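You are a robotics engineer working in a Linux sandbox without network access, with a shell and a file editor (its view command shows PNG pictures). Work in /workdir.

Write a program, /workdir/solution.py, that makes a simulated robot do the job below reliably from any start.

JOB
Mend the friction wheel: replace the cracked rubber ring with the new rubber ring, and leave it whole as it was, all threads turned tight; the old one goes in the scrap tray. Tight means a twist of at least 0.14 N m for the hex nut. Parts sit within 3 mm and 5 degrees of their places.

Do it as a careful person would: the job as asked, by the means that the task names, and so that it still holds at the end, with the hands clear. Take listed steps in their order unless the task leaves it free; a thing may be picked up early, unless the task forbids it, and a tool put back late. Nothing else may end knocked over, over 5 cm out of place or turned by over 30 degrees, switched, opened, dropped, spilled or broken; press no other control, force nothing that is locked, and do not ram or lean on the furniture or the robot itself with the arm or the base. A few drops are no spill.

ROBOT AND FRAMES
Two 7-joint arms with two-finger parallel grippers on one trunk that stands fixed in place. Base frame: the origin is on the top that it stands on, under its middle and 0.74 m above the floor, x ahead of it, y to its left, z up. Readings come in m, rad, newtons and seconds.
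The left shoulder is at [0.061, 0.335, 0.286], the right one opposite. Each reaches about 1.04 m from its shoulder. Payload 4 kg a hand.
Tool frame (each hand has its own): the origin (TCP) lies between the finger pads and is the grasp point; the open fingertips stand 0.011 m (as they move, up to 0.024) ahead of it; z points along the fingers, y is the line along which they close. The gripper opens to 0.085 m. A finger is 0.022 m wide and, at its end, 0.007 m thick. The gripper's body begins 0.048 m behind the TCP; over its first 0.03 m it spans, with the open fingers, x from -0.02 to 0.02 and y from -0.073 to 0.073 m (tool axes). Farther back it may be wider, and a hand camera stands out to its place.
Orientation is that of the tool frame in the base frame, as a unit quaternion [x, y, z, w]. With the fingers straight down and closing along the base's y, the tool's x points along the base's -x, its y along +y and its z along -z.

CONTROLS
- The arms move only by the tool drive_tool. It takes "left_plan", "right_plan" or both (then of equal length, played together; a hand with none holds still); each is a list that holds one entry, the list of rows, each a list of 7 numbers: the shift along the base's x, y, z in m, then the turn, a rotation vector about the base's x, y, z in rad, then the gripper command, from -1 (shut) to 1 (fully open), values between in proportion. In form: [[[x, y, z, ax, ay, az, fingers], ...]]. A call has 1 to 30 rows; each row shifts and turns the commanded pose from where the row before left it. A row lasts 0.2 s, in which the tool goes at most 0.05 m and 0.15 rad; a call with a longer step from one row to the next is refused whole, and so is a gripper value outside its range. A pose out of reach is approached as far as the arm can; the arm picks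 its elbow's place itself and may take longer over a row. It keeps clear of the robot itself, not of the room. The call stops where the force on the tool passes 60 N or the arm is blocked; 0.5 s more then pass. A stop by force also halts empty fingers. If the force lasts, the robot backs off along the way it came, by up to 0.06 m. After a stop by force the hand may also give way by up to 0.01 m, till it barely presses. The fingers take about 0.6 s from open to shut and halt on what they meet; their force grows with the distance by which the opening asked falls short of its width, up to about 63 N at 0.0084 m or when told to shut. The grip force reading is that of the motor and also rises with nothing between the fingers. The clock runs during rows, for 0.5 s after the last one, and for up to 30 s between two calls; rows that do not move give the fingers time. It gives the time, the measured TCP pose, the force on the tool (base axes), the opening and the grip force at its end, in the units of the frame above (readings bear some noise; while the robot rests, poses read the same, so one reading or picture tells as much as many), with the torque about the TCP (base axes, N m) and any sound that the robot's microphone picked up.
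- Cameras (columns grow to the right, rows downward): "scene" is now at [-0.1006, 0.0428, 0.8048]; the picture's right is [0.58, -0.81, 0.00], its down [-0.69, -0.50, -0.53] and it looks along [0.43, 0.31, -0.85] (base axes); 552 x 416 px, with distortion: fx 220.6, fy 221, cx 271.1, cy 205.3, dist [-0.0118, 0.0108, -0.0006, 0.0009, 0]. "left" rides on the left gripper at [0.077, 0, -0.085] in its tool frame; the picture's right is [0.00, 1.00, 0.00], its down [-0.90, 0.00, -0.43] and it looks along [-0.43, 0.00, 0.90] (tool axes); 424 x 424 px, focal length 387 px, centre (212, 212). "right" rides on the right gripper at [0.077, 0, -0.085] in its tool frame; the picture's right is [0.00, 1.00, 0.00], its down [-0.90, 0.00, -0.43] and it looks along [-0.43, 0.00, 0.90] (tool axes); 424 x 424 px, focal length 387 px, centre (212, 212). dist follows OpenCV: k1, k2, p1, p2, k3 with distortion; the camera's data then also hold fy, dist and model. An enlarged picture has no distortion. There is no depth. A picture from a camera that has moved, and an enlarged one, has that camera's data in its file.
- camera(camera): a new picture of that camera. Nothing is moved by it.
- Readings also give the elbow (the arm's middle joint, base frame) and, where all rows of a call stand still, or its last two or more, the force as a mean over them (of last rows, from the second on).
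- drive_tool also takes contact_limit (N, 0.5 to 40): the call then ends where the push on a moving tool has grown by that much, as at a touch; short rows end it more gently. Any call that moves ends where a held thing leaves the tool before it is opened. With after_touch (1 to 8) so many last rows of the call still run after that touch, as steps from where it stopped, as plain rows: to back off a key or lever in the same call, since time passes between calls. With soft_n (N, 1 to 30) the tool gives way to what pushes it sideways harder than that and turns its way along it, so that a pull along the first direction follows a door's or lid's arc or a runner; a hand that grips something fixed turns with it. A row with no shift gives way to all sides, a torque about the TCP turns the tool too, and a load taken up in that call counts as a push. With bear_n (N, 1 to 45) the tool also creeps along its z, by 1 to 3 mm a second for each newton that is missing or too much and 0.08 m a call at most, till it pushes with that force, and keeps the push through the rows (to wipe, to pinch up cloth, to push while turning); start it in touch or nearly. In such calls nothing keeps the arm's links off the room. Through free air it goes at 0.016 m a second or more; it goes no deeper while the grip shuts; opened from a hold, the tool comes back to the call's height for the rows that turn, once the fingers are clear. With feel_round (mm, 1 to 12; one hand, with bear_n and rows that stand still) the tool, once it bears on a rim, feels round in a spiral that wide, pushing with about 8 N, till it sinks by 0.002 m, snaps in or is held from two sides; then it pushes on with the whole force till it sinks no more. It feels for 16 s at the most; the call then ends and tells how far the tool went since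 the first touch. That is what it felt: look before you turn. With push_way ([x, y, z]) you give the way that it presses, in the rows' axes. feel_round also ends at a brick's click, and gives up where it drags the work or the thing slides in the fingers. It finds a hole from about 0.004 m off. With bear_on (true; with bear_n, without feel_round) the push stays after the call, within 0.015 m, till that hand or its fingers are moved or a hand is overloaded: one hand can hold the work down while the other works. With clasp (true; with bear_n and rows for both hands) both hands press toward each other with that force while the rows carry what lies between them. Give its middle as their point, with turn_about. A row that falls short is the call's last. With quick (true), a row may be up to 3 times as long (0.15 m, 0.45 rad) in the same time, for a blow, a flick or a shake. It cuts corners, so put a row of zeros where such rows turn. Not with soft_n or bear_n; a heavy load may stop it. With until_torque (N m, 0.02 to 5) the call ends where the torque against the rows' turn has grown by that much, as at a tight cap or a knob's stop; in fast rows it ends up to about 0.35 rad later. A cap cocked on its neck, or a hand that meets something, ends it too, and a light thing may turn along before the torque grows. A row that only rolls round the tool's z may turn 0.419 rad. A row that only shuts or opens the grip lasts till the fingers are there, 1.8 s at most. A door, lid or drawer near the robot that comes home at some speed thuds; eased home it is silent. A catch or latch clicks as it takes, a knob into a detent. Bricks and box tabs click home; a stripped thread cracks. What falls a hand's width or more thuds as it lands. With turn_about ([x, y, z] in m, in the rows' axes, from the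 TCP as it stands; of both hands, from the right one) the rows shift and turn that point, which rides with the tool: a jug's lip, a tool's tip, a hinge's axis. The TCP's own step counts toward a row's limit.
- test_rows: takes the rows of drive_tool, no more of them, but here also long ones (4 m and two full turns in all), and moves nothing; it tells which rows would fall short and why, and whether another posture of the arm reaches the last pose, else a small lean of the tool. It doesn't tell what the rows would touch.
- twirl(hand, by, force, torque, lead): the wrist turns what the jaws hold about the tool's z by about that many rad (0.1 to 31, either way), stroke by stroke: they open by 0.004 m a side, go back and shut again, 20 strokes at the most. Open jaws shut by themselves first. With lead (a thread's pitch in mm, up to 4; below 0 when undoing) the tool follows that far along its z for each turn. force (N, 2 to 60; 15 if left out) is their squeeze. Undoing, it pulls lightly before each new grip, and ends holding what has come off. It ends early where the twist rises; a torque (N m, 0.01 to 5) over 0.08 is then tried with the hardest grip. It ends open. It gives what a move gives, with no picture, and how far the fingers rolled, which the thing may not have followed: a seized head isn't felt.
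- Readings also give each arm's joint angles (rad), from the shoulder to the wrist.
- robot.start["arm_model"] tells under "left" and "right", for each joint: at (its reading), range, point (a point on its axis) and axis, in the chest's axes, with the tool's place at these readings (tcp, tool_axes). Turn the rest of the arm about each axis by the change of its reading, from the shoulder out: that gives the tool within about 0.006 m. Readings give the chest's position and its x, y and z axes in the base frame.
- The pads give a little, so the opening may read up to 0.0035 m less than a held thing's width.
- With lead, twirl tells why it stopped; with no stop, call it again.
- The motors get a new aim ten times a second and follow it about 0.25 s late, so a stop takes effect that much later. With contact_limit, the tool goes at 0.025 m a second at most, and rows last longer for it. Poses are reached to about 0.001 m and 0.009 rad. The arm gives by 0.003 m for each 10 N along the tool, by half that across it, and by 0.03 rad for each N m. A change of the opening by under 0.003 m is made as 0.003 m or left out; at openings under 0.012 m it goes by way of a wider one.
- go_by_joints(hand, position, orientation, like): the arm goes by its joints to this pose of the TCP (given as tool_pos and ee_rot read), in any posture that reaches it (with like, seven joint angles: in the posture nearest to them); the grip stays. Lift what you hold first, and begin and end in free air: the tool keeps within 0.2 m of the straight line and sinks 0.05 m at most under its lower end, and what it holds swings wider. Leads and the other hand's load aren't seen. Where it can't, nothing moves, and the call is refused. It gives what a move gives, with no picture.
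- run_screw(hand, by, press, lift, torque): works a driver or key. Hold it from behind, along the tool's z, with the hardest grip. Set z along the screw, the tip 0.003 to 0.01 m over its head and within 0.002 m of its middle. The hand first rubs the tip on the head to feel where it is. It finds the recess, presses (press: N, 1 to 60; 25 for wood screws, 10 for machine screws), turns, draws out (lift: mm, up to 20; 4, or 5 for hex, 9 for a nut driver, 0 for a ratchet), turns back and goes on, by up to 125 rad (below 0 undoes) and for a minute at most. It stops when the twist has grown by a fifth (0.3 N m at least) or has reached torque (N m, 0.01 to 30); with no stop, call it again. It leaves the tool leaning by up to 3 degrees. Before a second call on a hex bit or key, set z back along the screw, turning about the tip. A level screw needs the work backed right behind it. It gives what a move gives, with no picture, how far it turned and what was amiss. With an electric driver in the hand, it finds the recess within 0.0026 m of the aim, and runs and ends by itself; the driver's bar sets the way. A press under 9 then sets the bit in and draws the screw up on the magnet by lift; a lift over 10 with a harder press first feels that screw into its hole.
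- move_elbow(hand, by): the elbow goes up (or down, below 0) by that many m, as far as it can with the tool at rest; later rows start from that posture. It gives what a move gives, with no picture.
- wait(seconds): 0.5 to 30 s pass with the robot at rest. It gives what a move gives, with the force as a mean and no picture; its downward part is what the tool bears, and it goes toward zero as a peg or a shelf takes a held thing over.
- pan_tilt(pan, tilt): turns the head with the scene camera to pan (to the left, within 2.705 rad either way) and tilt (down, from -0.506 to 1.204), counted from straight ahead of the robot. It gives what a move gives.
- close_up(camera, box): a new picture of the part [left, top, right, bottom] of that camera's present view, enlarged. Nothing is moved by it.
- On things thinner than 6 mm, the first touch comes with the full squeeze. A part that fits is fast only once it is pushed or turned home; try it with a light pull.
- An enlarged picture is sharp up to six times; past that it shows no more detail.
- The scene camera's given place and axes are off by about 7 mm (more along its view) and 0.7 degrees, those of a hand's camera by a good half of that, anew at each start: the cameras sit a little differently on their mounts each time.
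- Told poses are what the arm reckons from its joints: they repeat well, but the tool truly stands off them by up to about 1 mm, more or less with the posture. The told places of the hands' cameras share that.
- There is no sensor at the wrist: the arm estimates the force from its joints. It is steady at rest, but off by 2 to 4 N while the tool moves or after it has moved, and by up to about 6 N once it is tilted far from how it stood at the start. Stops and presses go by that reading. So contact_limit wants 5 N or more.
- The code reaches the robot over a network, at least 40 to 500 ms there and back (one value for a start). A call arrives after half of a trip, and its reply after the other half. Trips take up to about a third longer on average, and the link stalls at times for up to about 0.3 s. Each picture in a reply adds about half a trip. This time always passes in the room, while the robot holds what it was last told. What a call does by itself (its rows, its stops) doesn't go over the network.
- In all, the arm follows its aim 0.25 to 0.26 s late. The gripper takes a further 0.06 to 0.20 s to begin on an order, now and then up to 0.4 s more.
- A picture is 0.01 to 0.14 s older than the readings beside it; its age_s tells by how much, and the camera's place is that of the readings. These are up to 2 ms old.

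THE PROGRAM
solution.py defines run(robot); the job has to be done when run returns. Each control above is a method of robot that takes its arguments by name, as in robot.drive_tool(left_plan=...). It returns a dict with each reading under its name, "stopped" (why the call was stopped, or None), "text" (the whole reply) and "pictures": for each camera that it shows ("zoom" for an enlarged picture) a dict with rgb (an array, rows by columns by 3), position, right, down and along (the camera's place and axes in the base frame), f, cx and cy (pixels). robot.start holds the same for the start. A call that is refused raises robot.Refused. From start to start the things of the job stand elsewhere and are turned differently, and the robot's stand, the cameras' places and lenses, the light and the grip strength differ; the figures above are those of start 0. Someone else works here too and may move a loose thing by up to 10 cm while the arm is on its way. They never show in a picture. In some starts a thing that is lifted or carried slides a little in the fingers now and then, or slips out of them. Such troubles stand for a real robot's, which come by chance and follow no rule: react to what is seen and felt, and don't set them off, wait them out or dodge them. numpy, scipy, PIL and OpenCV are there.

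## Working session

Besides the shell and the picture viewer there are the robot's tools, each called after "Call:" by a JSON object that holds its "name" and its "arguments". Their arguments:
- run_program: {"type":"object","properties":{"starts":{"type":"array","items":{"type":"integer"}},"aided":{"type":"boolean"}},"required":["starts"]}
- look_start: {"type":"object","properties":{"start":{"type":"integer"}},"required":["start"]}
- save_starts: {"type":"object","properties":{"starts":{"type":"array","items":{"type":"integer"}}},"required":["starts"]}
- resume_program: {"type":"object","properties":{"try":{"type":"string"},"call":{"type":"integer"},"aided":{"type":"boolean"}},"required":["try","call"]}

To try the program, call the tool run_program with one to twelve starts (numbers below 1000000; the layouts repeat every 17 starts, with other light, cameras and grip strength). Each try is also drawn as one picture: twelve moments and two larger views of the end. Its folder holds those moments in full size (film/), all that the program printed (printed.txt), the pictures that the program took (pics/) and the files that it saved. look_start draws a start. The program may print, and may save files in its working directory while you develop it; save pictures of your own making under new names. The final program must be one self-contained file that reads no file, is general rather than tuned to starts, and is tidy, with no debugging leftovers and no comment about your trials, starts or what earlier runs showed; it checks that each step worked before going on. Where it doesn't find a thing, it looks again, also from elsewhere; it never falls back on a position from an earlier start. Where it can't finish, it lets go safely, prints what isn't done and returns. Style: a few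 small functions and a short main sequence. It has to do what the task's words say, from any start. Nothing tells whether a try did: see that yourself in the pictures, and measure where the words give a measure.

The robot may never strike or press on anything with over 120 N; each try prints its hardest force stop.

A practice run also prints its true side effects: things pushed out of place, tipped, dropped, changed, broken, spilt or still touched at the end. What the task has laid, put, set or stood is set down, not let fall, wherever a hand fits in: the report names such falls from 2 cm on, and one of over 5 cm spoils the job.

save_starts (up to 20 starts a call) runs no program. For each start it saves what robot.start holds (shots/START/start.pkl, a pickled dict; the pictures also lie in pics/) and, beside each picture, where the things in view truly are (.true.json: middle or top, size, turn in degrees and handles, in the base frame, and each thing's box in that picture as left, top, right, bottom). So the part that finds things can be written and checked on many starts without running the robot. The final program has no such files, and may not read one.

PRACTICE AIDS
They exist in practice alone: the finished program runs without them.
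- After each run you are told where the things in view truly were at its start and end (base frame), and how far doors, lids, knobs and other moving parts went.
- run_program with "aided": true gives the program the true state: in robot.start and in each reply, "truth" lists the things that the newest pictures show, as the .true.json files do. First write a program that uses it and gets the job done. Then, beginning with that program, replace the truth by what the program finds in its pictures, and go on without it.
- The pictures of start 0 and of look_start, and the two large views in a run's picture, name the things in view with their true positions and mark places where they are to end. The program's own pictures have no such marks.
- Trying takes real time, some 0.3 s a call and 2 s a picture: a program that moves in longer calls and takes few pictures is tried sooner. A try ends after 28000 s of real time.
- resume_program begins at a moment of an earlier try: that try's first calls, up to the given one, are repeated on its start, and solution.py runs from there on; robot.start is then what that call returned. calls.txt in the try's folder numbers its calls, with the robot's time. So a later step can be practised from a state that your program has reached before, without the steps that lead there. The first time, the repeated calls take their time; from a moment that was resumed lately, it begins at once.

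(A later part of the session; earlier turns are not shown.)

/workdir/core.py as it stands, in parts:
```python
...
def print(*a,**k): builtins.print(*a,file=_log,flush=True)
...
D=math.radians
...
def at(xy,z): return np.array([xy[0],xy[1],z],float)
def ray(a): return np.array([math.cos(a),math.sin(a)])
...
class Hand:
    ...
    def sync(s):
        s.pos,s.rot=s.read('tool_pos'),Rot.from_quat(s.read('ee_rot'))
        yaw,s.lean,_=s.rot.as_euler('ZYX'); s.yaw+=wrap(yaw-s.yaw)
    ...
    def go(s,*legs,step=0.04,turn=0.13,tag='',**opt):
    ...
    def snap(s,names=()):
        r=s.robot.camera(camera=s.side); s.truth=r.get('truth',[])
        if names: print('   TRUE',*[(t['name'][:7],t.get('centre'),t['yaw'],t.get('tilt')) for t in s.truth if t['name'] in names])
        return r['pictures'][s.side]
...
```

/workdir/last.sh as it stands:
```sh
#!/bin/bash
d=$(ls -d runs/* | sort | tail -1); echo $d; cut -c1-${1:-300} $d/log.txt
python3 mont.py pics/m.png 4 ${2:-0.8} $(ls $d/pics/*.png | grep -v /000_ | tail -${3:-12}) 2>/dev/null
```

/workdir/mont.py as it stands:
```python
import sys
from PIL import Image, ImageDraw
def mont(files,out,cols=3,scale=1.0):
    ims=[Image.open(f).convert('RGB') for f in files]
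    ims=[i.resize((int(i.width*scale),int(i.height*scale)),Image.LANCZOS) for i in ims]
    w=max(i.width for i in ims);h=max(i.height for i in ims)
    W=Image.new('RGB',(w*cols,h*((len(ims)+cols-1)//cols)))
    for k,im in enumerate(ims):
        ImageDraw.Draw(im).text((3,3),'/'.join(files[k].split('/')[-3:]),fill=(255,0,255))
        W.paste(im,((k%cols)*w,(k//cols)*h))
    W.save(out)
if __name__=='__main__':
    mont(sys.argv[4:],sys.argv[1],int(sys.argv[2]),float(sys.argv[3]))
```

```bash
cd /workdir && ./last.sh 330 0.9 12
```

```text
runs/017_start12
 l t=6 pt [0.3512 0.3007 0.2993] e [ 1.2  0.7 -0.7] er [-0.  -0.1 -0.1] yaw 0 F [ 1.4 -1.1  1.9] Tz -0.2 w 0.0851 gf 0.2 q7 -0.115 
 r t=14 pt [ 0.2985 -0.1485  0.2487] e [-1.5  1.5 -1.3] er [-0.  -0.4 -0.1] yaw 69 F [ 0.6 -1.1  1.2] Tz 0.02 w 0.0851 gf 0.0 q7 0.571 
  settle0 r t=16 pt [ 0.0739 -0.1177  0.1593] e [-0.1 -0.7 -0.7] er [-0.1  0.5  0.1] yaw 69 F [-0.1 -0.4  1.6] Tz -0.03 w 0.0399 gf 0.1 q7 -0.115 
  settle1 r t=17 pt [ 0.074  -0.1167  0.1603] e [0.  0.3 0.3] er [-0.1  0.   0. ] yaw 69 F [-0.2 -0.2  1.8] Tz -0.07 w 0.0399 gf 0.2 q7 -0.127 
  settle2 r t=18 pt [ 0.074  -0.1168  0.1603] e [0.  0.2 0.3] er [-0.1  0.   0. ] yaw 69 F [-0.3 -0.2  1.7] Tz -0.06 w 0.0399 gf 0.0 q7 -0.127 
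  settle3 r t=18 pt [ 0.0742 -0.117   0.1595] e [ 0.2  0.  -0.5] er [ 0.5 -0.1 -0.5] yaw 69 F [-0.4 -0.4  1.7] Tz -0.01 w 0.0399 gf 0.1 q7 -0.129 
  settle0 r t=20 pt [ 0.0745 -0.1168  0.0969] e [ 0.5  0.2 -0.1] er [-0.1  0.1  0.1] yaw 69 F [-1.   0.5  3.8] Tz 0.22 w 0.0399 gf 0.1 q7 -0.089 
  settle1 r t=21 pt [ 0.0731 -0.1176  0.097 ] e [-0.9 -0.6  0. ] er [-0.  -0.   0.1] yaw 69 F [-0.6 -0.2  3. ] Tz 0.14 w 0.0399 gf 0.0 q7 -0.091 
  settle2 r t=22 pt [ 0.0743 -0.1169  0.097 ] e [0.3 0.1 0. ] er [-0.  -0.   0.1] yaw 69 F [-1.5 -1.2  2. ] Tz 0.14 w 0.0399 gf 0.1 q7 -0.089 
  settle3 r t=22 pt [ 0.0743 -0.1169  0.0971] e [0.3 0.1 0.1] er [-0.  -0.   0.1] yaw 69 F [-1.5 -1.2  1.9] Tz 0.13 w 0.0399 gf 0.1 q7 -0.089 
 r t=24 pt [ 0.0743 -0.1169  0.0971] e [0.3 0.1 0.1] er [-0.   0.  -0.4] yaw 69 F [-1.6 -1.4  1.1] Tz 0.16 w 0.0155 gf 62.4 q7 -0.091 
 r t=26 pt [ 0.0739 -0.1175  0.0801] e [-0.1 -0.5  0.1] er [-0.  -0.  -0.1] yaw 69 F [-1.4  0.5 -1.2] Tz -0.03 w 0.0155 gf 63.1 q7 -0.129 
 r t=29 pt [ 0.2174 -0.1903  0.0808] e [-0.2 -0.5  0.8] er [-0.1 -0.1  0.1] yaw 0 F [-0.9 -0.2 -1.8] Tz -0.08 w 0.0155 gf 62.4 q7 -0.169 
  settle0 r t=30 pt [ 0.217  -0.1891  0.0633] e [-0.4  0.8 -0.7] er [-0.1  0.1 -0.1] yaw 0 F [-0.1 -0.4 -0.4] Tz -0.08 w 0.0155 gf 63.0 q7 -0.141 
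  settle1 r t=31 pt [ 0.2178 -0.1896  0.064 ] e [ 0.4  0.3 -0. ] er [-0.1  0.1 -0.1] yaw 0 F [ 0.5 -0.4 -0.8] Tz -0.13 w 0.0155 gf 62.9 q7 -0.14 
  settle2 r t=32 pt [ 0.2176 -0.1897  0.0642] e [ 0.  -0.6  0.2] er [ 0.3 -0.   0.4] yaw 0 F [-0.2 -1.2 -1.5] Tz -0.2 w 0.0155 gf 62.6 q7 -0.126 
   TRUE ('hex nut', [0.165, -0.22, 0.055], 90.0, 0) ('hex nut', [0.217, -0.25, 0.055], 90.0, 0) ('hex nut', [0.217, -0.19, 0.055], 90.0, 0)
down r t=33 pt [ 0.2177 -0.1899  0.0588] e [ 0.1 -0.8  9.8] er [ 0.3 -0.   0.4] yaw 0 F [-0.4 -0.2  1.4] Tz -0.05 w 0.0155 gf 62.4 q7 -0.117 stopped in row 4 (right hand): the force on the tool changed by as much as was asked; the commanded pose now lies on the row's line, as far along as the tool got
feel r t=50 pt [ 0.2174 -0.1905  0.0587] e [-1.  -0.3 -0.1] er [-0.1 -0.5 -0.1] yaw 1 F [ 2.2 -0.4  5.5] Tz -0.01 w 0.0155 gf 62.5 q7 -0.148 the right tool went since the first touch: [-0.0011, -0.0005, -0.0001]
turn r t=52 pt [ 0.2175 -0.1906  0.0585] e [-0.   0.2 -0.2] er [-0.2 -0.  -0.3] yaw 20 F [-0.2 -0.7  7.4] Tz -0.09 w 0.0155 gf 62.5 q7 -0.03 
turn r t=54 pt [ 0.2177 -0.1902  0.0538] e [-0.3  0.3 -4.7] er [ 0.  -0.3 -1.3] yaw 40 F [ 2.  -0.2  7.6] Tz -0.54 w 0.0155 gf 62.8 q7 0.084 
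turn r t=56 pt [ 0.2177 -0.1901  0.0538] e [0.  0.6 0. ] er [-0.3 -0.   1.2] yaw 60 F [1.7 0.5 6.5] Tz -0.07 w 0.0155 gf 63.9 q7 0.211 
 r t=57 pt [ 0.214  -0.1919  0.0776] e [-2.1 -1.9 -2.4] er [-0.2  0.8 -0. ] yaw 61 F [-1.1 -0.1  0.1] Tz -0.01 w 0.0155 gf 62.7 q7 0.222 
   TRUE ('hex nut', [0.165, -0.22, 0.055], 91.0, 0) ('hex nut', [0.217, -0.25, 0.055], 90.0, 0) ('hex nut', [0.217, -0.19, 0.055], 116.0, 0)
 r t=60 pt [ 0.2163 -0.2511  0.0775] e [-1.5 -1.4 -2.5] er [0.4 0.5 0.4] yaw 0 F [ 0.   2.3 -2.6] Tz 0.01 w 0.0155 gf 62.8 q7 -0.04 
  settle0 r t=61 pt [ 0.2178 -0.2505  0.0636] e [-0.8  0.1 -0.4] er [-0.1 -0.  -0.1] yaw 0 F [ 0.   0.  -0.4] Tz -0.01 w 0.0155 gf 62.9 q7 -0.031 
  settle1 r t=62 pt [ 0.2188 -0.2507  0.0647] e [ 0.2 -0.1  0.7] er [-0.1 -0.  -0.1] yaw 0 F [-0.1  0.5 -1.3] Tz -0.05 w 0.0155 gf 62.6 q7 -0.031 
  settle2 r t=63 pt [ 0.2186 -0.2495  0.0636] e [ 0.   0.1 -0.4] er [ 0.4 -0.  -0.1] yaw 0 F [ 0.2 -0.1 -1.5] Tz -0.07 w 0.0155 gf 63.2 q7 -0.017 
   TRUE ('hex nut', [0.165, -0.22, 0.055], 91.0, 0) ('hex nut', [0.217, -0.25, 0.055], 90.0, 0) ('hex nut', [0.217, -0.19, 0.055], 116.0, 0)
down r t=64 pt [ 0.2188 -0.2498  0.0601] e [ 0.2 -0.  11.1] er [ 0.3 -0.  -0.1] yaw 0 F [ 0.9 -1.3  0.7] Tz -0.12 w 0.0155 gf 62.1 q7 -0.012 stopped in row 3 (right hand): the force on the tool changed by as much as was asked; the commanded pose now lies on the row's line, as far along as the tool got
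feel r t=81 pt [ 0.2171 -0.2513  0.0587] e [-2.3 -0.7 -1.4] er [-0.4 -0.4 -1. ] yaw 0 F [-0.2 -3.   6.8] Tz -0.1 w 0.0155 gf 62.4 q7 -0.049 the right tool went since the first touch: [-0.0027, -0.0007, -0.0012]
turn r t=83 pt [ 0.2172 -0.2513  0.0584] e [-0.3 -0.2 -0.3] er [ 0.1 -0.3  1. ] yaw 20 F [ 0.4 -2.   5.8] Tz -0.04 w 0.0155 gf 62.8 q7 0.08 
turn r t=85 pt [ 0.2176 -0.2509  0.0539] e [ 0.4  0.9 -4.5] er [-0.3 -0.  -0.7] yaw 40 F [ 3.  -1.   8.3] Tz -0.47 w 0.0155 gf 62.5 q7 0.166 
turn r t=87 pt [ 0.2176 -0.2507  0.0538] e [-0.3  0.4 -0.1] er [-0.1 -0.2  0.8] yaw 60 F [ 2.2 -2.2  7.4] Tz -0.12 w 0.0155 gf 62.6 q7 0.271 
 r t=88 pt [ 0.2166 -0.2512  0.078 ] e [-0.8 -0.9 -2. ] er [ 0.   0.7 -0. ] yaw 61 F [ 0.5 -1.  -1.4] Tz -0.2 w 0.0155 gf 62.7 q7 0.3 
   TRUE ('hex nut', [0.165, -0.22, 0.055], 91.0, 0) ('hex nut', [0.217, -0.25, 0.055], 115.0, 0) ('hex nut', [0.217, -0.19, 0.055], 116.0, 0)
 r t=90 pt [ 0.1643 -0.2175  0.078 ] e [-0.7 -0.7 -2. ] er [ 0.7 -0.  -0. ] yaw 0 F [-0.7 -0.5 -1.1] Tz -0.06 w 0.0155 gf 62.8 q7 -0.225 
  settle0 r t=92 pt [ 0.1646 -0.2179  0.0638] e [-0.5  0.2 -0.2] er [-0.1 -0.   0.1] yaw 0 F [ 0.3 -0.3 -1.4] Tz -0.01 w 0.0155 gf 63.0 q7 -0.208 
  settle1 r t=92 pt [ 0.1655 -0.2181  0.0645] e [0.4 0.  0.5] er [-0.1 -0.   0.1] yaw 0 F [ 0.3  0.5 -1.8] Tz -0.03 w 0.0155 gf 62.5 q7 -0.208 
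  settle2 r t=93 pt [ 0.1654 -0.2182  0.0638] e [ 0.3 -0.1 -0.2] er [-0.1 -0.   0.1] yaw 0 F [ 0.5  0.4 -1.3] Tz -0.04 w 0.0155 gf 62.3 q7 -0.206 
   TRUE ('hex nut', [0.165, -0.22, 0.055], 91.0, 0) ('hex nut', [0.217, -0.25, 0.055], 115.0, 0) ('hex nut', [0.217, -0.19, 0.055], 116.0, 0)
down r t=95 pt [ 0.1657 -0.218   0.0598] e [ 0.6  0.1 10.8] er [-0.1 -0.   0.1] yaw 0 F [ 0.1 -1.   1.4] Tz -0.08 w 0.0155 gf 62.7 q7 -0.199 stopped in row 3 (right hand): the force on the tool changed by as much as was asked; the commanded pose now lies on the row's line, as far along as the tool got
feel r t=112 pt [ 0.1645 -0.2209  0.0588] e [-1.2 -2.9 -1. ] er [-0.  -0.   0.3] yaw 0 F [-1.  -0.5  6.1] Tz -0.07 w 0.0155 gf 62.7 q7 -0.195 the right tool went since the first touch: [-0.001, -0.003, -0.0012]
turn r t=114 pt [ 0.1647 -0.2213  0.0583] e [ 0.5 -0.2 -0.5] er [-0.1  0.2 -0.5] yaw 20 F [-1.  -1.3  7.5] Tz -0.15 w 0.0155 gf 63.0 q7 -0.098 
turn r t=116 pt [ 0.165  -0.221   0.0526] e [ 0.2  0.2 -5.7] er [ 0.  -0.1 -1. ] yaw 40 F [-1.4  0.6  7.5] Tz -0.45 w 0.0155 gf 62.3 q7 -0.012 
turn r t=117 pt [ 0.1655 -0.221   0.0526] e [ 0.  -0.2  0. ] er [ 0.1 -0.3  0.6] yaw 60 F [-0.8 -0.6  7.1] Tz -0.14 w 0.0155 gf 62.6 q7 0.079 
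 r t=118 pt [ 0.1649 -0.2175  0.0786] e [ 0.3  0.1 -1.4] er [0.2 0.3 0.2] yaw 60 F [-0.3 -0.6 -1.5] Tz 0.06 w 0.0155 gf 62.8 q7 0.096 
   TRUE ('hex nut', [0.165, -0.22, 0.055], 115.0, 0) ('hex nut', [0.217, -0.25, 0.055], 115.0, 0) ('hex nut', [0.217, -0.19, 0.055], 116.0, 0)
 r t=120 pt [ 0.0735 -0.1164  0.0777] e [-0.1  0.3 -2.3] er [0.2 0.3 0.3] yaw 69 F [ 0.4 -1.5  0.2] Tz 0.04 w 0.0155 gf 62.8 q7 -0.204 
  settle0 r t=121 pt [ 0.0751 -0.1174  0.0422] e [ 0.6 -0.2  0.2] er [-0.1 -0.3 -0. ] yaw 69 F [-0.1 -0.7  0.8] Tz 0.06 w 0.0155 gf 62.4 q7 -0.229 
  settle1 r t=122 pt [ 0.0737 -0.1172  0.042 ] e [ 0.2  0.  -0. ] er [-0.1  0.3 -0. ] yaw 69 F [ 0.  -0.5  0.9] Tz 0.0 w 0.0155 gf 62.7 q7 -0.216 
  settle2 r t=123 pt [ 0.0738 -0.1166  0.0417] e [ 0.1 -0.2 -0.3] er [ 0.4  0.2 -0.1] yaw 69 F [0.2 0.2 0.5] Tz -0.02 w 0.0155 gf 62.6 q7 -0.216 
stand r t=126 pt [ 0.0739 -0.117   0.0056] e [-0.1 -0.5  2.6] er [ 0.3  0.  -0.1] yaw 69 F [-1.4 -0.2  2.8] Tz 0.1 w 0.0155 gf 63.0 q7 -0.227 stopped in row 10 (right hand): the force on the tool changed by as much as was asked; the commanded pose now lies on the row's line, as far along as the tool got
bear r t=127 pt [ 0.0741 -0.117   0.0057] e [-0.2  0.5  0.1] er [-0.4 -0.3 -0. ] yaw 69 F [-0.7 -1.2  5.3] Tz 0.01 w 0.0155 gf 62.3 q7 -0.243 
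 r t=129 pt [ 0.0739 -0.1166  0.005 ] e [ 0.   0.3 -0.7] er [0.1 0.2 0.2] yaw 69 F [-0.9 -1.   1.8] Tz 0.03 w 0.0403 gf 0.0 q7 -0.229 
 r t=130 pt [ 0.0744 -0.117   0.1788] e [ 0.4  0.  -1.2] er [0.3 0.1 0.2] yaw 69 F [-0.1 -0.6  0.5] Tz -0.07 w 0.0403 gf 0.2 q7 -0.215 
 r t=134 pt [ 0.2995 -0.6211  0.329 ] e [-0.5 -1.1 -1. ] er [ 0.2 -0.2  0.3] yaw 0 F [-0.4  0.1  1.2] Tz 0.05 w 0.0403 gf 0.0 q7 1.119 
  settle0 l t=138 pt [ 0.1988 -0.2204  0.1197] e [-1.2 -0.4 -0.3] er [-0.  -0.1 -0.1] yaw 0 F [0.2 1.2 1. ] Tz -0.29 w 0.0851 gf 0.0 q7 -1.257 
  settle1 l t=139 pt [ 0.2008 -0.2195  0.1201] e [0.8 0.5 0.1] er [-0.1 -0.1 -0.1] yaw 0 F [0.5 3.4 0.9] Tz -0.11 w 0.0851 gf 0.0 q7 -1.253 
  settle2 l t=140 pt [ 0.2    -0.2203  0.1204] e [ 0.2 -0.3  0.4] er [0.1 0.3 0.5] yaw 0 F [ 1.  -1.1  1.3] Tz -0.03 w 0.0851 gf 0.1 q7 -1.257 
  settle3 l t=141 pt [ 0.1993 -0.2202  0.1207] e [-0.7 -0.2  0.7] er [-0.1 -0.1 -0.1] yaw 0 F [ 1.8 -0.1  2.7] Tz -0.09 w 0.0851 gf 0.0 q7 -1.255 
  settle4 l t=142 pt [ 0.2007 -0.2203  0.1196] e [ 0.7 -0.3 -0.4] er [-0.1 -0.1 -0.1] yaw 0 F [-0.1 -0.3  2.7] Tz -0.08 w 0.0851 gf 0.1 q7 -1.253 
  settle0 l t=144 pt [ 0.1995 -0.2202  0.09  ] e [-0.4 -0.1  0. ] er [-0.1  0.2  0. ] yaw 57 F [-0.3  1.4  1.3] Tz -0.18 w 0.0851 gf 0.1 q7 -2.093 
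  settle1 l t=145 pt [ 0.1995 -0.2202  0.0903] e [-0.4 -0.1  0.3] er [-0.1  0.2 -0.1] yaw 57 F [-0.2  1.3  1.3] Tz -0.2 w 0.0851 gf 0.0 q7 -2.093 
  settle2 l t=146 pt [ 0.2006 -0.2193  0.0893] e [ 0.5  0.6 -0.7] er [ 0.4 -0.4 -0.1] yaw 57 F [1.5 2.1 1.8] Tz -0.01 w 0.0851 gf 0.1 q7 -2.1 
  settle3 l t=147 pt [ 0.1997 -0.2203  0.0895] e [-0.2 -0.2 -0.5] er [-0.2  0.3  0.2] yaw 57 F [-0.6  0.7  3.1] Tz -0.16 w 0.0851 gf 0.0 q7 -2.094 
  settle4 l t=148 pt [ 0.2004 -0.2206  0.0909] e [ 0.3 -0.6  0.9] er [ 0.1 -0.3  0.2] yaw 57 F [1.  1.8 1. ] Tz -0.16 w 0.0851 gf 0.1 q7 -2.103 
  settle0 l t=152 pt [ 0.2307 -0.1893  0.0891] e [ 0.7  0.5 -0.9] er [ 0.3 -0.   0.1] yaw -57 F [-0.1 -0.7  1.1] Tz 0.03 w 0.0851 gf 0.0 q7 -0.34 
  settle1 l t=153 pt [ 0.2293 -0.1904  0.0902] e [-0.7 -0.4  0.2] er [-0.   0.   0.1] yaw -57 F [-0.7  1.2  0.9] Tz -0.07 w 0.0851 gf 0.1 q7 -0.34 
  settle2 l t=154 pt [ 0.2307 -0.1898  0.0901] e [0.7 0.2 0.1] er [-0.   0.   0.1] yaw -57 F [-0.8  1.   2. ] Tz -0.19 w 0.0851 gf 0.0 q7 -0.337 
  settle3 l t=155 pt [ 0.2291 -0.1895  0.0892] e [-0.9  0.5 -0.8] er [-0.   0.  -0.4] yaw -57 F [0.7 1.8 3. ] Tz -0.15 w 0.0851 gf 0.0 q7 -0.333 
  settle4 l t=156 pt [ 0.2306 -0.1905  0.0902] e [ 0.6 -0.5  0.2] er [-0.   0.   0.1] yaw -57 F [-0.5  0.7  1.2] Tz -0.09 w 0.0851 gf 0.2 q7 -0.339 
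```

View /workdir/pics/m.png

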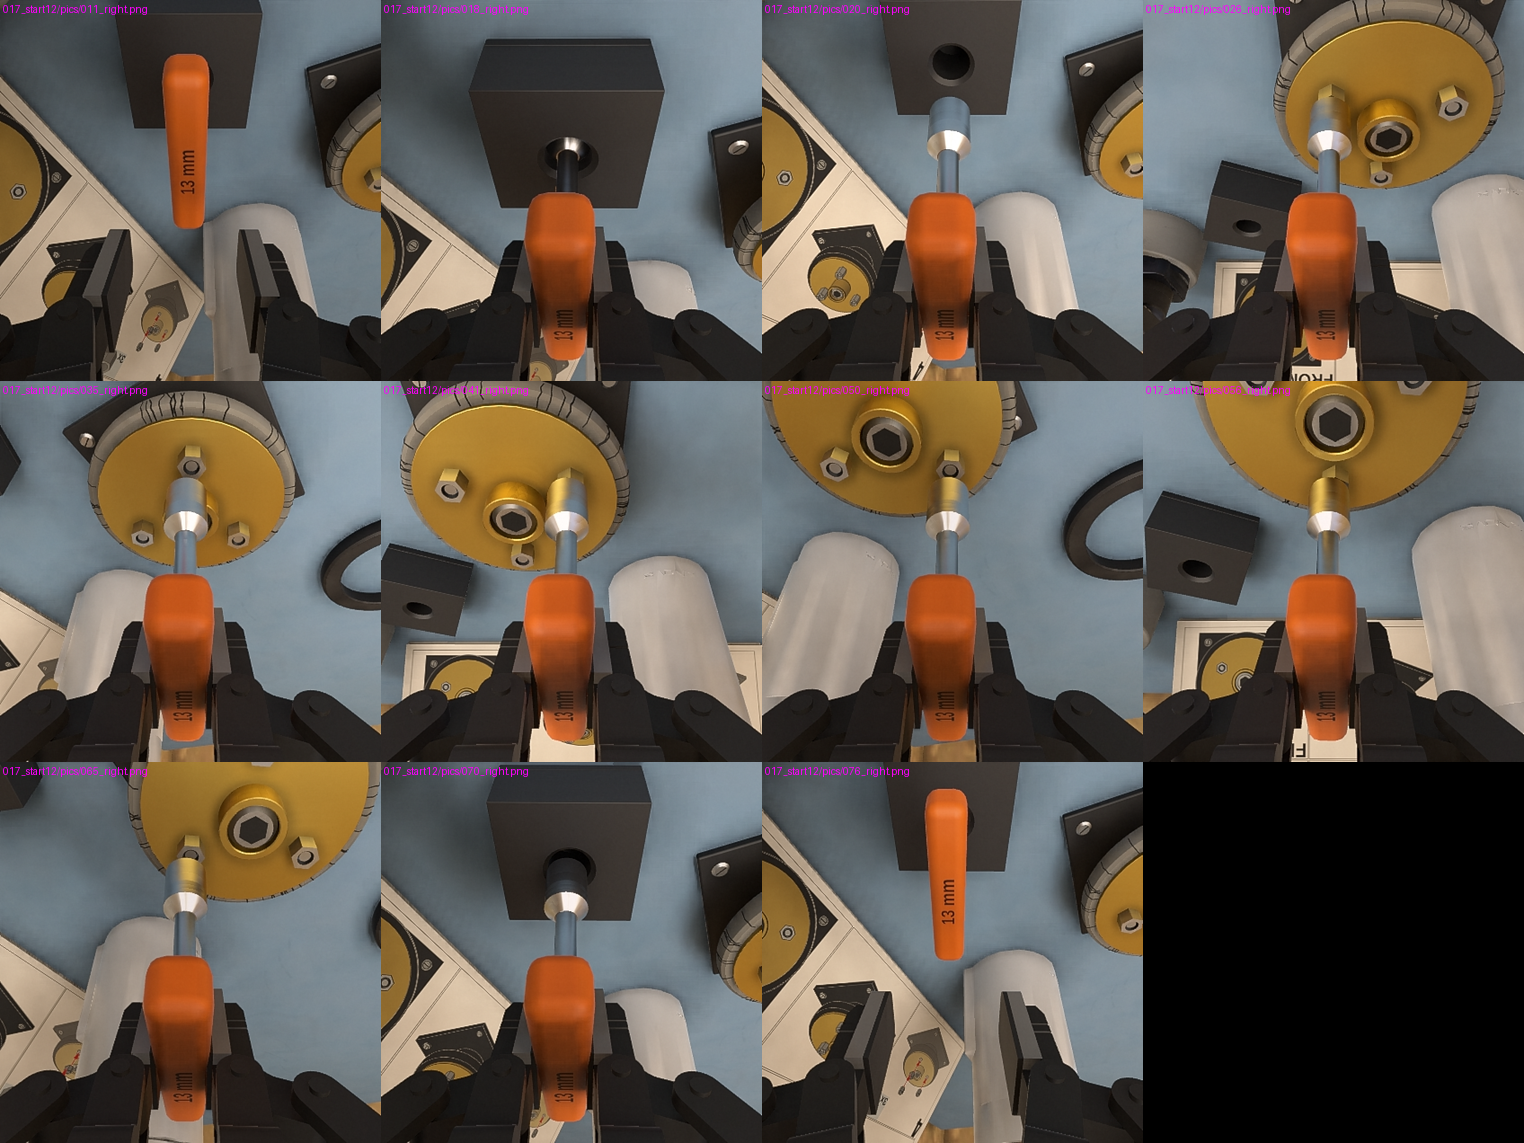

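```bash
cd /workdir && cat >> core.py <<'E'
    def reach(s,tries=3,tol=0.0005,**leg):
        leg={**dict(point=s.point,yaw=s.yaw,lean=s.lean),**leg}; q=s.quiet
        for k in range(tries):
            s.sync(); s.go(leg,{},tag='  reach%d'%k)
            if np.linalg.norm((s.real-leg['point'])[:2])<tol: break
E
cat > solution.py <<'E'
import sys; sys.path.insert(0,'/workdir')
from core import *
ALL=('hex nut','side plate','cracked rubber ring','new rubber ring')
def stroke(H,p,yaw,way,S=0.009,O=0.019):
    p1=p+[0,0,way*0.00125/6]
    return [dict(width=S),dict(point=p1,yaw=yaw+way*D(30)),{},dict(width=O),dict(yaw=yaw-way*D(30)),{}],p1
def run(robot):
    W=np.array([0.2,-0.22]); L=Hand(robot,'left'); R=Hand(robot,'right')
    try: job(robot,W,L,R)
    except Trouble as e: print('TROUBLE',e)
def job(robot,W,L,R):
    L.quiet=R.quiet=True
    L.go(dict(point=[0.35,0.3,0.3],yaw=0))
    R.go(dict(point=[0.3,-0.15,0.25],yaw=D(69)))
    S=np.array([0.074,-0.117])
    R.reach(point=at(S,0.16),lean=D(25),width=0.04); R.reach(point=at(S,0.097))
    R.go(dict(width=0),{},{}); R.sync()
    R.tip=R.rot.inv().apply(at(S,0.006)-R.pos)
    R.go(dict(point=at(S,0.08)),step=0.01)
    for az in (60,-60,180):
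        n=W+0.035*ray(D(az))
        R.go(dict(point=at(n,0.08),yaw=D(0)),{}); R.reach(point=at(n,0.064),lean=D(25))
        R.go(dict(point=at(n,0.049)),step=0.003,contact_limit=7,tag='down')
        R.go(dict(yaw=D(80)),{},turn=0.07,bear_n=8,push_way=[0,0,-1],tag='turn')
        R.go(dict(point=at(n,0.08)),step=0.01); R.snap(('hex nut',))
    R.go(dict(point=at(S,0.08),yaw=D(69)),{}); R.reach(point=at(S,0.042),lean=D(25))
    R.go(dict(point=at(S,0.003)),step=0.004,contact_limit=7,tag='stand')
    R.go(dict(width=0.04),{}); R.tip=np.zeros(3); R.go(dict(point=at(S,0.18)))
    R.go(dict(point=[0.3,-0.2,0.28],lean=0),dict(point=[0.3,-0.62,0.33],yaw=0))
    H=L; H.tip=np.array([0,0,0.0245])
    H.go(dict(point=at(W,0.12),yaw=0))
    for i,(az,yaw) in enumerate(((60,60),(-60,-60),(180,0))):
        n=W+0.035*ray(D(az)); yaw=D(yaw); p=at(n,0.0515)
        H.reach(point=at(n,0.07),yaw=yaw,lean=0,width=0.019);H.go(dict(point=p),{},step=0.01)
        H.go(dict(width=0.009),dict(yaw=yaw+D(30)),{},tag='first'); H.go(dict(width=0.019),dict(yaw=yaw-D(30)),{})
        t0=H.state['clock']; H.quiet=True
        for k in range(11):
            H.sync(); legs=[dict(point=p,yaw=yaw-D(30),lean=0)]
            for j in range(3): l,p=stroke(H,p,yaw,1); legs+=l
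            H.quiet=k%5>0
            H.go(*legs[:-3 if k==10 else None],turn=0.36,quick=True)
        print('time',H.state['clock']-t0); H.quiet=False
        for k in range(6):
            held=H.go(dict(point=p+[0,0,0.006]),step=0.002,contact_limit=7,tag='pull%d'%k)
            H.snap(('hex nut',))
            if not held: break
            H.go(dict(point=p),{},*l[3:]); l,p=stroke(H,p,yaw,1); H.go(*l[:3],turn=0.36,quick=True)
        H.quiet=True
        H.go(dict(point=at(n,0.08)))
        spot=np.array([0.36-0.045*i,-0.11])
        H.go(dict(point=at(spot,0.08),yaw=0)); H.reach(point=at(spot,0.01))
        H.go(dict(point=at(spot,-0.004)),step=0.003,contact_limit=7,tag='set')
        H.go(dict(width=0.03),{},dict(point=at(spot,0.08))); H.snap(('hex nut',))
    H.quiet=False
    H.reach(point=at(W,0.075),yaw=0,width=0.045); H.snap(ALL)
    H.go(dict(point=at(W,0.052)),{},step=0.01)
    H.go(dict(width=0.02),{},{}); H.snap()
    H.go(dict(point=at(W,0.085)),step=0.004,contact_limit=15); H.snap(ALL)
    spot=np.array([0.345,-0.24])
    H.go(dict(point=at(spot,0.085)),dict(point=at(spot,0.012)),{}); H.go(dict(point=at(spot,-0.004)),step=0.003,contact_limit=7,tag='set')
    H.go(dict(width=0.05),{},dict(point=at(spot,0.10),width=0.085)); H.snap(ALL)
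    H.go(dict(point=at(W,0.10))); H.snap(ALL)
    H.go(dict(point=at(W+[0.045,0],0.07),lean=0.6)); H.snap()
    H.go(dict(point=at(W,0.10),lean=0))
E
```

```text
(no output)
```

Call:
{"name": "run_program", "arguments": {"starts": [12], "aided": true}}

```text
start 12: the program ran to its end; ended at 502 s after 186 calls; force stops 0; side effects: none; picture: runs/018_start12/film.png
truly, at the start (base frame, m): new rubber ring middle [0.309, -0.401, 0.007], turned 178.0 degrees; side plate middle [0.2, -0.22, 0.056], turned 90.0 degrees; hex nut middle [0.165, -0.22, 0.055], turned 90.0 degrees; hex nut middle [0.217, -0.25, 0.055], turned 90.0 degrees; hex nut middle [0.217, -0.19, 0.055], turned 90.0 degrees; cracked rubber ring middle [0.2, -0.22, 0.04], turned 90.0 degrees; scrap top [0.288, 0.053, 0.004], turned 115.0 degrees; scrap tray middle [0.288, 0.053, 0.015], turned 115.0 degrees
truly, at the end (base frame, m): new rubber ring middle [0.309, -0.401, 0.007], turned 178.0 degrees; side plate middle [0.345, -0.241, 0.009], turned 90.0 degrees; cracked rubber ring middle [0.2, -0.22, 0.04], turned 90.0 degrees; socket wrench middle [0.074, -0.116, 0.057], turned 69.0 degrees; wrench stand middle [0.074, -0.117, 0.019], turned 69.0 degrees; leaflet middle [-0.142, -0.261, 0.133], turned 91.0 degrees
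```

```bash
cd /workdir && ./last.sh 200 1.0 8; tail -3 runs/018*/calls.txt | cut -c1-200
```

```text
runs/018_start12
down r t=30 pt [ 0.218  -0.1891  0.06  ] e [ 0.4  0.6 11. ] er [ 0.  -0.   0.1] yaw 0 F [-0.7 -0.2  0.2] Tz 0.02 w 0.0155 gf 63.0 q7 -0.136 stopped in row 4 (right hand): the force on the tool changed
   TRUE ('hex nut', [0.165, -0.22, 0.055], 91.0, 0) ('hex nut', [0.217, -0.25, 0.055], 90.0, 0) ('hex nut', [0.217, -0.19, 0.055], 136.0, 0)
down r t=42 pt [ 0.2184 -0.2501  0.0602] e [ 0.8 -0.  11.2] er [ 0.1 -0.  -0. ] yaw 0 F [ 0.3 -1.   2.4] Tz -0.05 w 0.0155 gf 62.8 q7 -0.002 stopped in row 4 (right hand): the force on the tool change
   TRUE ('hex nut', [0.165, -0.22, 0.055], 91.0, 0) ('hex nut', [0.217, -0.25, 0.055], 135.0, 0) ('hex nut', [0.217, -0.19, 0.055], 136.0, 0)
down r t=54 pt [ 0.1653 -0.2196  0.0604] e [ 0.2  0.3 11.4] er [ 0.1 -0.  -0.1] yaw 0 F [ 0.7 -0.4  0.8] Tz 0.01 w 0.0155 gf 62.6 q7 -0.175 stopped in row 3 (right hand): the force on the tool changed
   TRUE ('hex nut', [0.165, -0.22, 0.055], 136.0, 0) ('hex nut', [0.217, -0.25, 0.055], 135.0, 0) ('hex nut', [0.217, -0.19, 0.055], 136.0, 0)
stand r t=66 pt [ 0.075  -0.1167  0.0061] e [0.9 0.3 3.1] er [-0.  -0.1 -0. ] yaw 69 F [-1.1  1.4  2.1] Tz 0.22 w 0.0155 gf 62.2 q7 -0.195 stopped in row 10 (right hand): the force on the tool changed
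 l t=96 pt [ 0.2188 -0.1891  0.0518] e [ 1.3  0.6 -0.3] er [0.1 0.  0.1] yaw 30 F [ 0.9 -0.6  1.9] Tz 0.0 w 0.0191 gf 0.1 q7 -1.625 
 l t=142 pt [ 0.2175 -0.1903  0.0554] e [ 0.1 -0.5  0.2] er [-0.2  0.2 -0.1] yaw 30 F [-1.8  1.1  1. ] Tz -0.02 w 0.0191 gf 0.1 q7 -1.635 
 l t=186 pt [ 0.2175 -0.1903  0.0593] e [-0.  -0.5  0.9] er [-0.2  0.1  0.2] yaw 90 F [-2.4 -1.4  4.2] Tz -0.06 w 0.0129 gf 30.5 q7 -2.244 
time 99.7
pull0 l t=187 pt [ 0.2175 -0.1904  0.0593] e [-0.  -0.6 -5.1] er [-0.2  0.   0.1] yaw 90 F [-2.1  0.   2.6] Tz -0.07 w 0.0129 gf 30.3 q7 -2.25 stopped in row 4 (left hand): the force on the tool chang
   TRUE ('hex nut', [0.165, -0.22, 0.055], 136.0, 0) ('hex nut', [0.217, -0.25, 0.055], 135.0, 0) ('hex nut', [0.217, -0.19, 0.062], 0.0, 0)
 l t=191 pt [ 0.2169 -0.1888  0.0589] e [-0.7  1.   0.5] er [-0.1 -0.2 -0.1] yaw 30 F [0.5 1.2 2.5] Tz -0.21 w 0.0191 gf 0.0 q7 -1.332 
 l t=193 pt [ 0.2174 -0.1899  0.0589] e [-0.2 -0.2  0.3] er [-0.2 -0.2  0.2] yaw 90 F [-0.1 -2.6  2.2] Tz -0.11 w 0.0129 gf 30.9 q7 -2.213 
pull1 l t=194 pt [ 0.2174 -0.1899  0.0589] e [-0.2 -0.2 -5.7] er [-0.2 -0.2  0.2] yaw 90 F [ 0.  -2.9  2.2] Tz -0.09 w 0.0129 gf 30.1 q7 -2.211 stopped in row 3 (left hand): the force on the tool chan
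   TRUE ('hex nut', [0.165, -0.22, 0.055], 136.0, 0) ('hex nut', [0.217, -0.25, 0.055], 135.0, 0) ('hex nut', [0.217, -0.19, 0.062], 60.0, 0)
 l t=198 pt [ 0.217  -0.1885  0.0594] e [-0.5  1.1  0.8] er [ 0.1 -0.1 -0.2] yaw 30 F [-0.8  1.9  2. ] Tz -0.09 w 0.0191 gf 0.0 q7 -1.285 
 l t=200 pt [ 0.2172 -0.1892  0.0596] e [-0.2  0.4  0.8] er [ 0.3  0.2 -0.2] yaw 90 F [-0.8 -2.2  1.6] Tz -0.11 w 0.0129 gf 30.3 q7 -2.194 
pull2 l t=201 pt [ 0.2173 -0.1881  0.0644] e [-0.1  1.4 -0.4] er [ 0.5  0.2 -0.3] yaw 90 F [-0.8  0.8  2.3] Tz -0.07 w 0.0129 gf 30.9 q7 -2.197 
   TRUE ('hex nut', [0.165, -0.22, 0.055], 136.0, 0) ('hex nut', [0.217, -0.25, 0.055], 135.0, 0) ('hex nut', [0.217, -0.188, 0.068], 120.0, 1)
set l t=210 pt [ 0.3598 -0.1101  0.002 ] e [-0.1 -0.2  6. ] er [ 0.2  0.2 -0.3] yaw 0 F [-2.1 -0.7  0.9] Tz -0.2 w 0.0129 gf 30.5 q7 -0.478 stopped in row 5 (left hand): the force on the tool changed 
   TRUE ('hex nut', [0.165, -0.22, 0.055], 136.0, 0) ('hex nut', [0.217, -0.25, 0.055], 135.0, 0) ('hex nut', [0.359, -0.11, 0.005], 30.0, 0)
 l t=231 pt [ 0.2177 -0.2499  0.0521] e [ 0.2  0.3 -0. ] er [ 0.2 -0.1 -0.2] yaw -90 F [-0.5  2.4  1.6] Tz -0.19 w 0.0191 gf 0.0 q7 0.435 
 l t=279 pt [ 0.2171 -0.2503  0.0554] e [-0.3  0.   0.2] er [-0.1  0.2 -0.2] yaw -90 F [ 0.2  2.5 -0.2] Tz -0.01 w 0.0191 gf 0.1 q7 0.424 
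 l t=326 pt [ 0.2176 -0.2509  0.0598] e [-0.  -0.6  1.4] er [-0.1 -0.2 -0.1] yaw -30 F [-1.2 -0.5  3.3] Tz -0.02 w 0.0129 gf 30.5 q7 -0.271 
time 104.30000000000001
pull0 l t=328 pt [ 0.2176 -0.2509  0.0598] e [-0.  -0.6 -4.6] er [-0.1 -0.3 -0.1] yaw -30 F [-1.  -1.3  1.4] Tz -0.03 w 0.0129 gf 30.4 q7 -0.274 stopped in row 4 (left hand): the force on the tool cha
   TRUE ('hex nut', [0.165, -0.22, 0.055], 136.0, 0) ('hex nut', [0.217, -0.25, 0.062], 0.0, 0) ('hex nut', [0.359, -0.11, 0.005], 30.0, 0)
 l t=331 pt [ 0.2184 -0.25    0.0587] e [0.8 0.3 0.3] er [ 0.  -0.2  0.1] yaw -90 F [ 1.   1.8 -0.6] Tz -0.11 w 0.0191 gf 0.2 q7 0.67 
 l t=333 pt [ 0.2167 -0.2501  0.0589] e [-0.6  0.2  0.3] er [-0.1  0.5  0.2] yaw -30 F [-1.4  0.6 -0.3] Tz -0.1 w 0.0129 gf 30.5 q7 -0.211 
pull1 l t=335 pt [ 0.2168 -0.2502  0.0589] e [-0.6  0.1 -5.7] er [-0.2  0.4  0.1] yaw -30 F [ 0.   1.9 -0.3] Tz -0.11 w 0.0129 gf 30.3 q7 -0.213 stopped in row 3 (left hand): the force on the tool cha
   TRUE ('hex nut', [0.165, -0.22, 0.055], 136.0, 0) ('hex nut', [0.217, -0.25, 0.062], 60.0, 0) ('hex nut', [0.359, -0.11, 0.005], 30.0, 0)
 l t=338 pt [ 0.2185 -0.2502  0.0591] e [0.8 0.1 0.5] er [ 0.  -0.4  0.1] yaw -90 F [-0.1  2.   1.2] Tz -0.06 w 0.0191 gf 0.2 q7 0.754 
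 l t=340 pt [ 0.2171 -0.2502  0.0592] e [-0.5 -0.   0.4] er [ 0.2 -0.2  0.1] yaw -30 F [-2.8  0.6  2.2] Tz -0.21 w 0.0129 gf 30.5 q7 -0.19 
pull2 l t=342 pt [ 0.2189 -0.2496  0.0646] e [ 1.2  0.6 -0.2] er [ 0.4 -0.5  0.1] yaw -30 F [-0.9  1.5  0.4] Tz -0.23 w 0.0129 gf 31.1 q7 -0.192 
   TRUE ('hex nut', [0.165, -0.22, 0.055], 136.0, 0) ('hex nut', [0.219, -0.25, 0.068], 120.0, 0) ('hex nut', [0.359, -0.11, 0.005], 30.0, 0)
set l t=349 pt [ 0.3147 -0.1098  0.0014] e [-0.3  0.2  5.4] er [ 0.1 -0.  -0.3] yaw 0 F [ 0.1 -1.   4. ] Tz 0.03 w 0.0129 gf 30.9 q7 -0.176 stopped in row 5 (left hand): the force on the tool changed 
   TRUE ('hex nut', [0.165, -0.22, 0.055], 136.0, 0) ('hex nut', [0.315, -0.109, 0.005], 150.0, 0) ('hex nut', [0.359, -0.11, 0.005], 30.0, 0)
 l t=371 pt [ 0.165  -0.2198  0.0523] e [0.2 0.3 0.2] er [-0.2  0.4 -0.1] yaw -30 F [-0.3  0.7  1.2] Tz -0.02 w 0.0191 gf 0.1 q7 -0.785 
 l t=418 pt [ 0.1655 -0.2205  0.0555] e [ 0.4 -0.5  0.3] er [-0.1 -0.2 -0. ] yaw -30 F [0.8 1.1 1.3] Tz -0.1 w 0.0191 gf 0.1 q7 -0.805 
 l t=463 pt [ 0.1644 -0.2205  0.0598] e [-0.5 -0.5  1.4] er [-0.1  0.3 -0.2] yaw 30 F [-4.5 -0.4  2.2] Tz -0.02 w 0.0129 gf 30.6 q7 -1.401 
time 101.5
pull0 l t=464 pt [ 0.1644 -0.2206  0.0598] e [-0.5 -0.6 -4.6] er [ 0.1  0.1 -0.2] yaw 30 F [-2.9  0.6  0.9] Tz -0.02 w 0.0129 gf 30.4 q7 -1.405 stopped in row 4 (left hand): the force on the tool chan
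   TRUE ('hex nut', [0.165, -0.22, 0.062], 0.0, 0) ('hex nut', [0.315, -0.109, 0.005], 150.0, 0) ('hex nut', [0.359, -0.11, 0.005], 30.0, 0)
 l t=468 pt [ 0.166  -0.2194  0.0583] e [ 0.9  0.5 -0.1] er [ 0.1 -0.4  0.1] yaw -30 F [0.6 1.  1.9] Tz -0.09 w 0.0191 gf 0.1 q7 -0.51 
 l t=470 pt [ 0.1648 -0.2204  0.0585] e [-0.1 -0.3 -0.1] er [-0.1  0.1  0.4] yaw 30 F [-0.5 -2.3  0.1] Tz -0.14 w 0.0129 gf 30.7 q7 -1.393 
pull1 l t=471 pt [ 0.1649 -0.2204  0.0585] e [-0.1 -0.3 -6.1] er [-0.1  0.   0.5] yaw 30 F [-0.4 -1.   0.6] Tz -0.1 w 0.0129 gf 30.4 q7 -1.396 stopped in row 3 (left hand): the force on the tool chang
   TRUE ('hex nut', [0.165, -0.22, 0.062], 60.0, 0) ('hex nut', [0.315, -0.109, 0.005], 150.0, 0) ('hex nut', [0.359, -0.11, 0.005], 30.0, 0)
 l t=474 pt [ 0.1664 -0.2192  0.0586] e [1.2 0.8 0. ] er [ 0.  -0.3 -0.4] yaw -30 F [-0.1  3.3  1. ] Tz -0.04 w 0.0191 gf 0.1 q7 -0.48 
 l t=477 pt [ 0.1654 -0.2197  0.059 ] e [0.3 0.2 0.2] er [ 0.2 -0.2 -0.3] yaw 30 F [ 1.3 -1.2  1.3] Tz 0.06 w 0.0129 gf 30.5 q7 -1.388 
pull2 l t=478 pt [ 0.1657 -0.2186  0.0652] e [0.6 1.2 0.4] er [ 0.4 -0.1 -0.6] yaw 30 F [-0.1  2.7  1.7] Tz -0.06 w 0.0129 gf 30.5 q7 -1.391 
   TRUE ('hex nut', [0.165, -0.219, 0.069], 120.0, 0) ('hex nut', [0.315, -0.109, 0.005], 150.0, 0) ('hex nut', [0.359, -0.11, 0.005], 30.0, 0)
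set l t=483 pt [ 0.2704 -0.1104  0.0012] e [ 0.3 -0.5  5.2] er [ 0.2 -0.1 -0. ] yaw 0 F [1.7 1.1 1.9] Tz -0.02 w 0.0129 gf 30.7 q7 -0.565 stopped in row 5 (left hand): the force on the tool changed by
   TRUE ('hex nut', [0.27, -0.11, 0.005], 90.0, 0) ('hex nut', [0.315, -0.109, 0.005], 150.0, 0) ('hex nut', [0.359, -0.11, 0.005], 30.0, 0)
  reach0 l t=486 pt [ 0.1996 -0.2204  0.0743] e [-0.4 -0.4 -0.7] er [ 0.1 -0.1 -0.1] yaw 0 F [1.7 1.8 0.8] Tz -0.06 w 0.0452 gf 0.0 q7 -0.908 
   TRUE ('new rub', [0.309, -0.401, 0.007], 178.0, 0) ('side pl', [0.2, -0.22, 0.056], 90.0, 0) ('hex nut', [0.27, -0.11, 0.005], 90.0, 0) ('hex nut', [0.315, -0.109, 0.005], 150.0, 0) ('hex nut', [0.
 l t=488 pt [ 0.1999 -0.2209  0.0516] e [-0.1 -0.9 -0.4] er [ 0.  -0.  -0.1] yaw 0 F [0.4 0.5 2. ] Tz -0.16 w 0.0452 gf 0.1 q7 -0.895 
 l t=489 pt [ 0.1998 -0.2205  0.0516] e [-0.2 -0.5 -0.4] er [ 0.  -0.1 -0.1] yaw 0 F [0.8 1.  1.4] Tz -0.18 w 0.0327 gf 62.5 q7 -0.895 
 l t=492 pt [ 0.2    -0.2207  0.0855] e [ 0.  -0.7  0.5] er [ 0.  -0.1 -0.1] yaw 0 F [ 0.8  0.6 -2.4] Tz -0.13 w 0.0327 gf 62.6 q7 -0.92 
   TRUE ('new rub', [0.309, -0.401, 0.007], 178.0, 0) ('side pl', [0.2, -0.22, 0.089], 90.0, 0) ('hex nut', [0.27, -0.11, 0.005], 90.0, 0) ('hex nut', [0.315, -0.109, 0.005], 150.0, 0) ('hex nut', [0.
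 l t=494 pt [ 0.3453 -0.2408  0.0121] e [ 0.3 -0.8  0.1] er [ 0.  -0.1 -0.1] yaw 0 F [ 0.7  0.3 -2.2] Tz -0.14 w 0.0327 gf 62.5 q7 -0.761 
set l t=495 pt [ 0.3444 -0.241   0.0048] e [-0.6 -1.   8.8] er [ 0.  -0.  -0.1] yaw 0 F [ 0.2  1.8 -1.1] Tz -0.13 w 0.0327 gf 62.9 q7 -0.761 stopped in row 6 (left hand): the force on the tool changed
 l t=497 pt [ 0.3457 -0.2391  0.1001] e [0.7 0.9 0.1] er [-0.1 -0.1  0. ] yaw -0 F [ 3.7  1.9 -0.1] Tz 0.03 w 0.0851 gf 0.1 q7 -0.806 
   TRUE ('new rub', [0.309, -0.401, 0.007], 178.0, 0) ('side pl', [0.345, -0.241, 0.009], 90.0, 0) ('hex nut', [0.27, -0.11, 0.005], 90.0, 0) ('hex nut', [0.315, -0.109, 0.005], 150.0, 0) ('hex nut', 
 l t=499 pt [ 0.2007 -0.2186  0.0999] e [ 0.6  1.4 -0.1] er [-0.1 -0.2  0.1] yaw -0 F [0.9 2.  1.8] Tz -0.08 w 0.0851 gf 0.1 q7 -0.923 
   TRUE ('new rub', [0.309, -0.401, 0.007], 178.0, 0) ('side pl', [0.345, -0.241, 0.009], 90.0, 0) ('hex nut', [0.27, -0.11, 0.005], 90.0, 0) ('hex nut', [0.315, -0.109, 0.005], 150.0, 0) ('hex nut', 
 l t=500 pt [ 0.2456 -0.2199  0.0702] e [0.6 0.2 0.3] er [-0.3 -0.2 -0.1] yaw -0 F [2.8 0.8 1.1] Tz 0.22 w 0.0851 gf 0.0 q7 -0.705 
 l t=502 pt [ 0.2011 -0.2195  0.0997] e [ 1.   0.6 -0.3] er [-0.2 -0.2 -0.2] yaw -0 F [0.3 1.9 1. ] Tz -0.13 w 0.0851 gf 0.1 q7 -0.927 
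184 500.2 s drive_tool
185 500.3 s camera
186 502.0 s drive_tool
```

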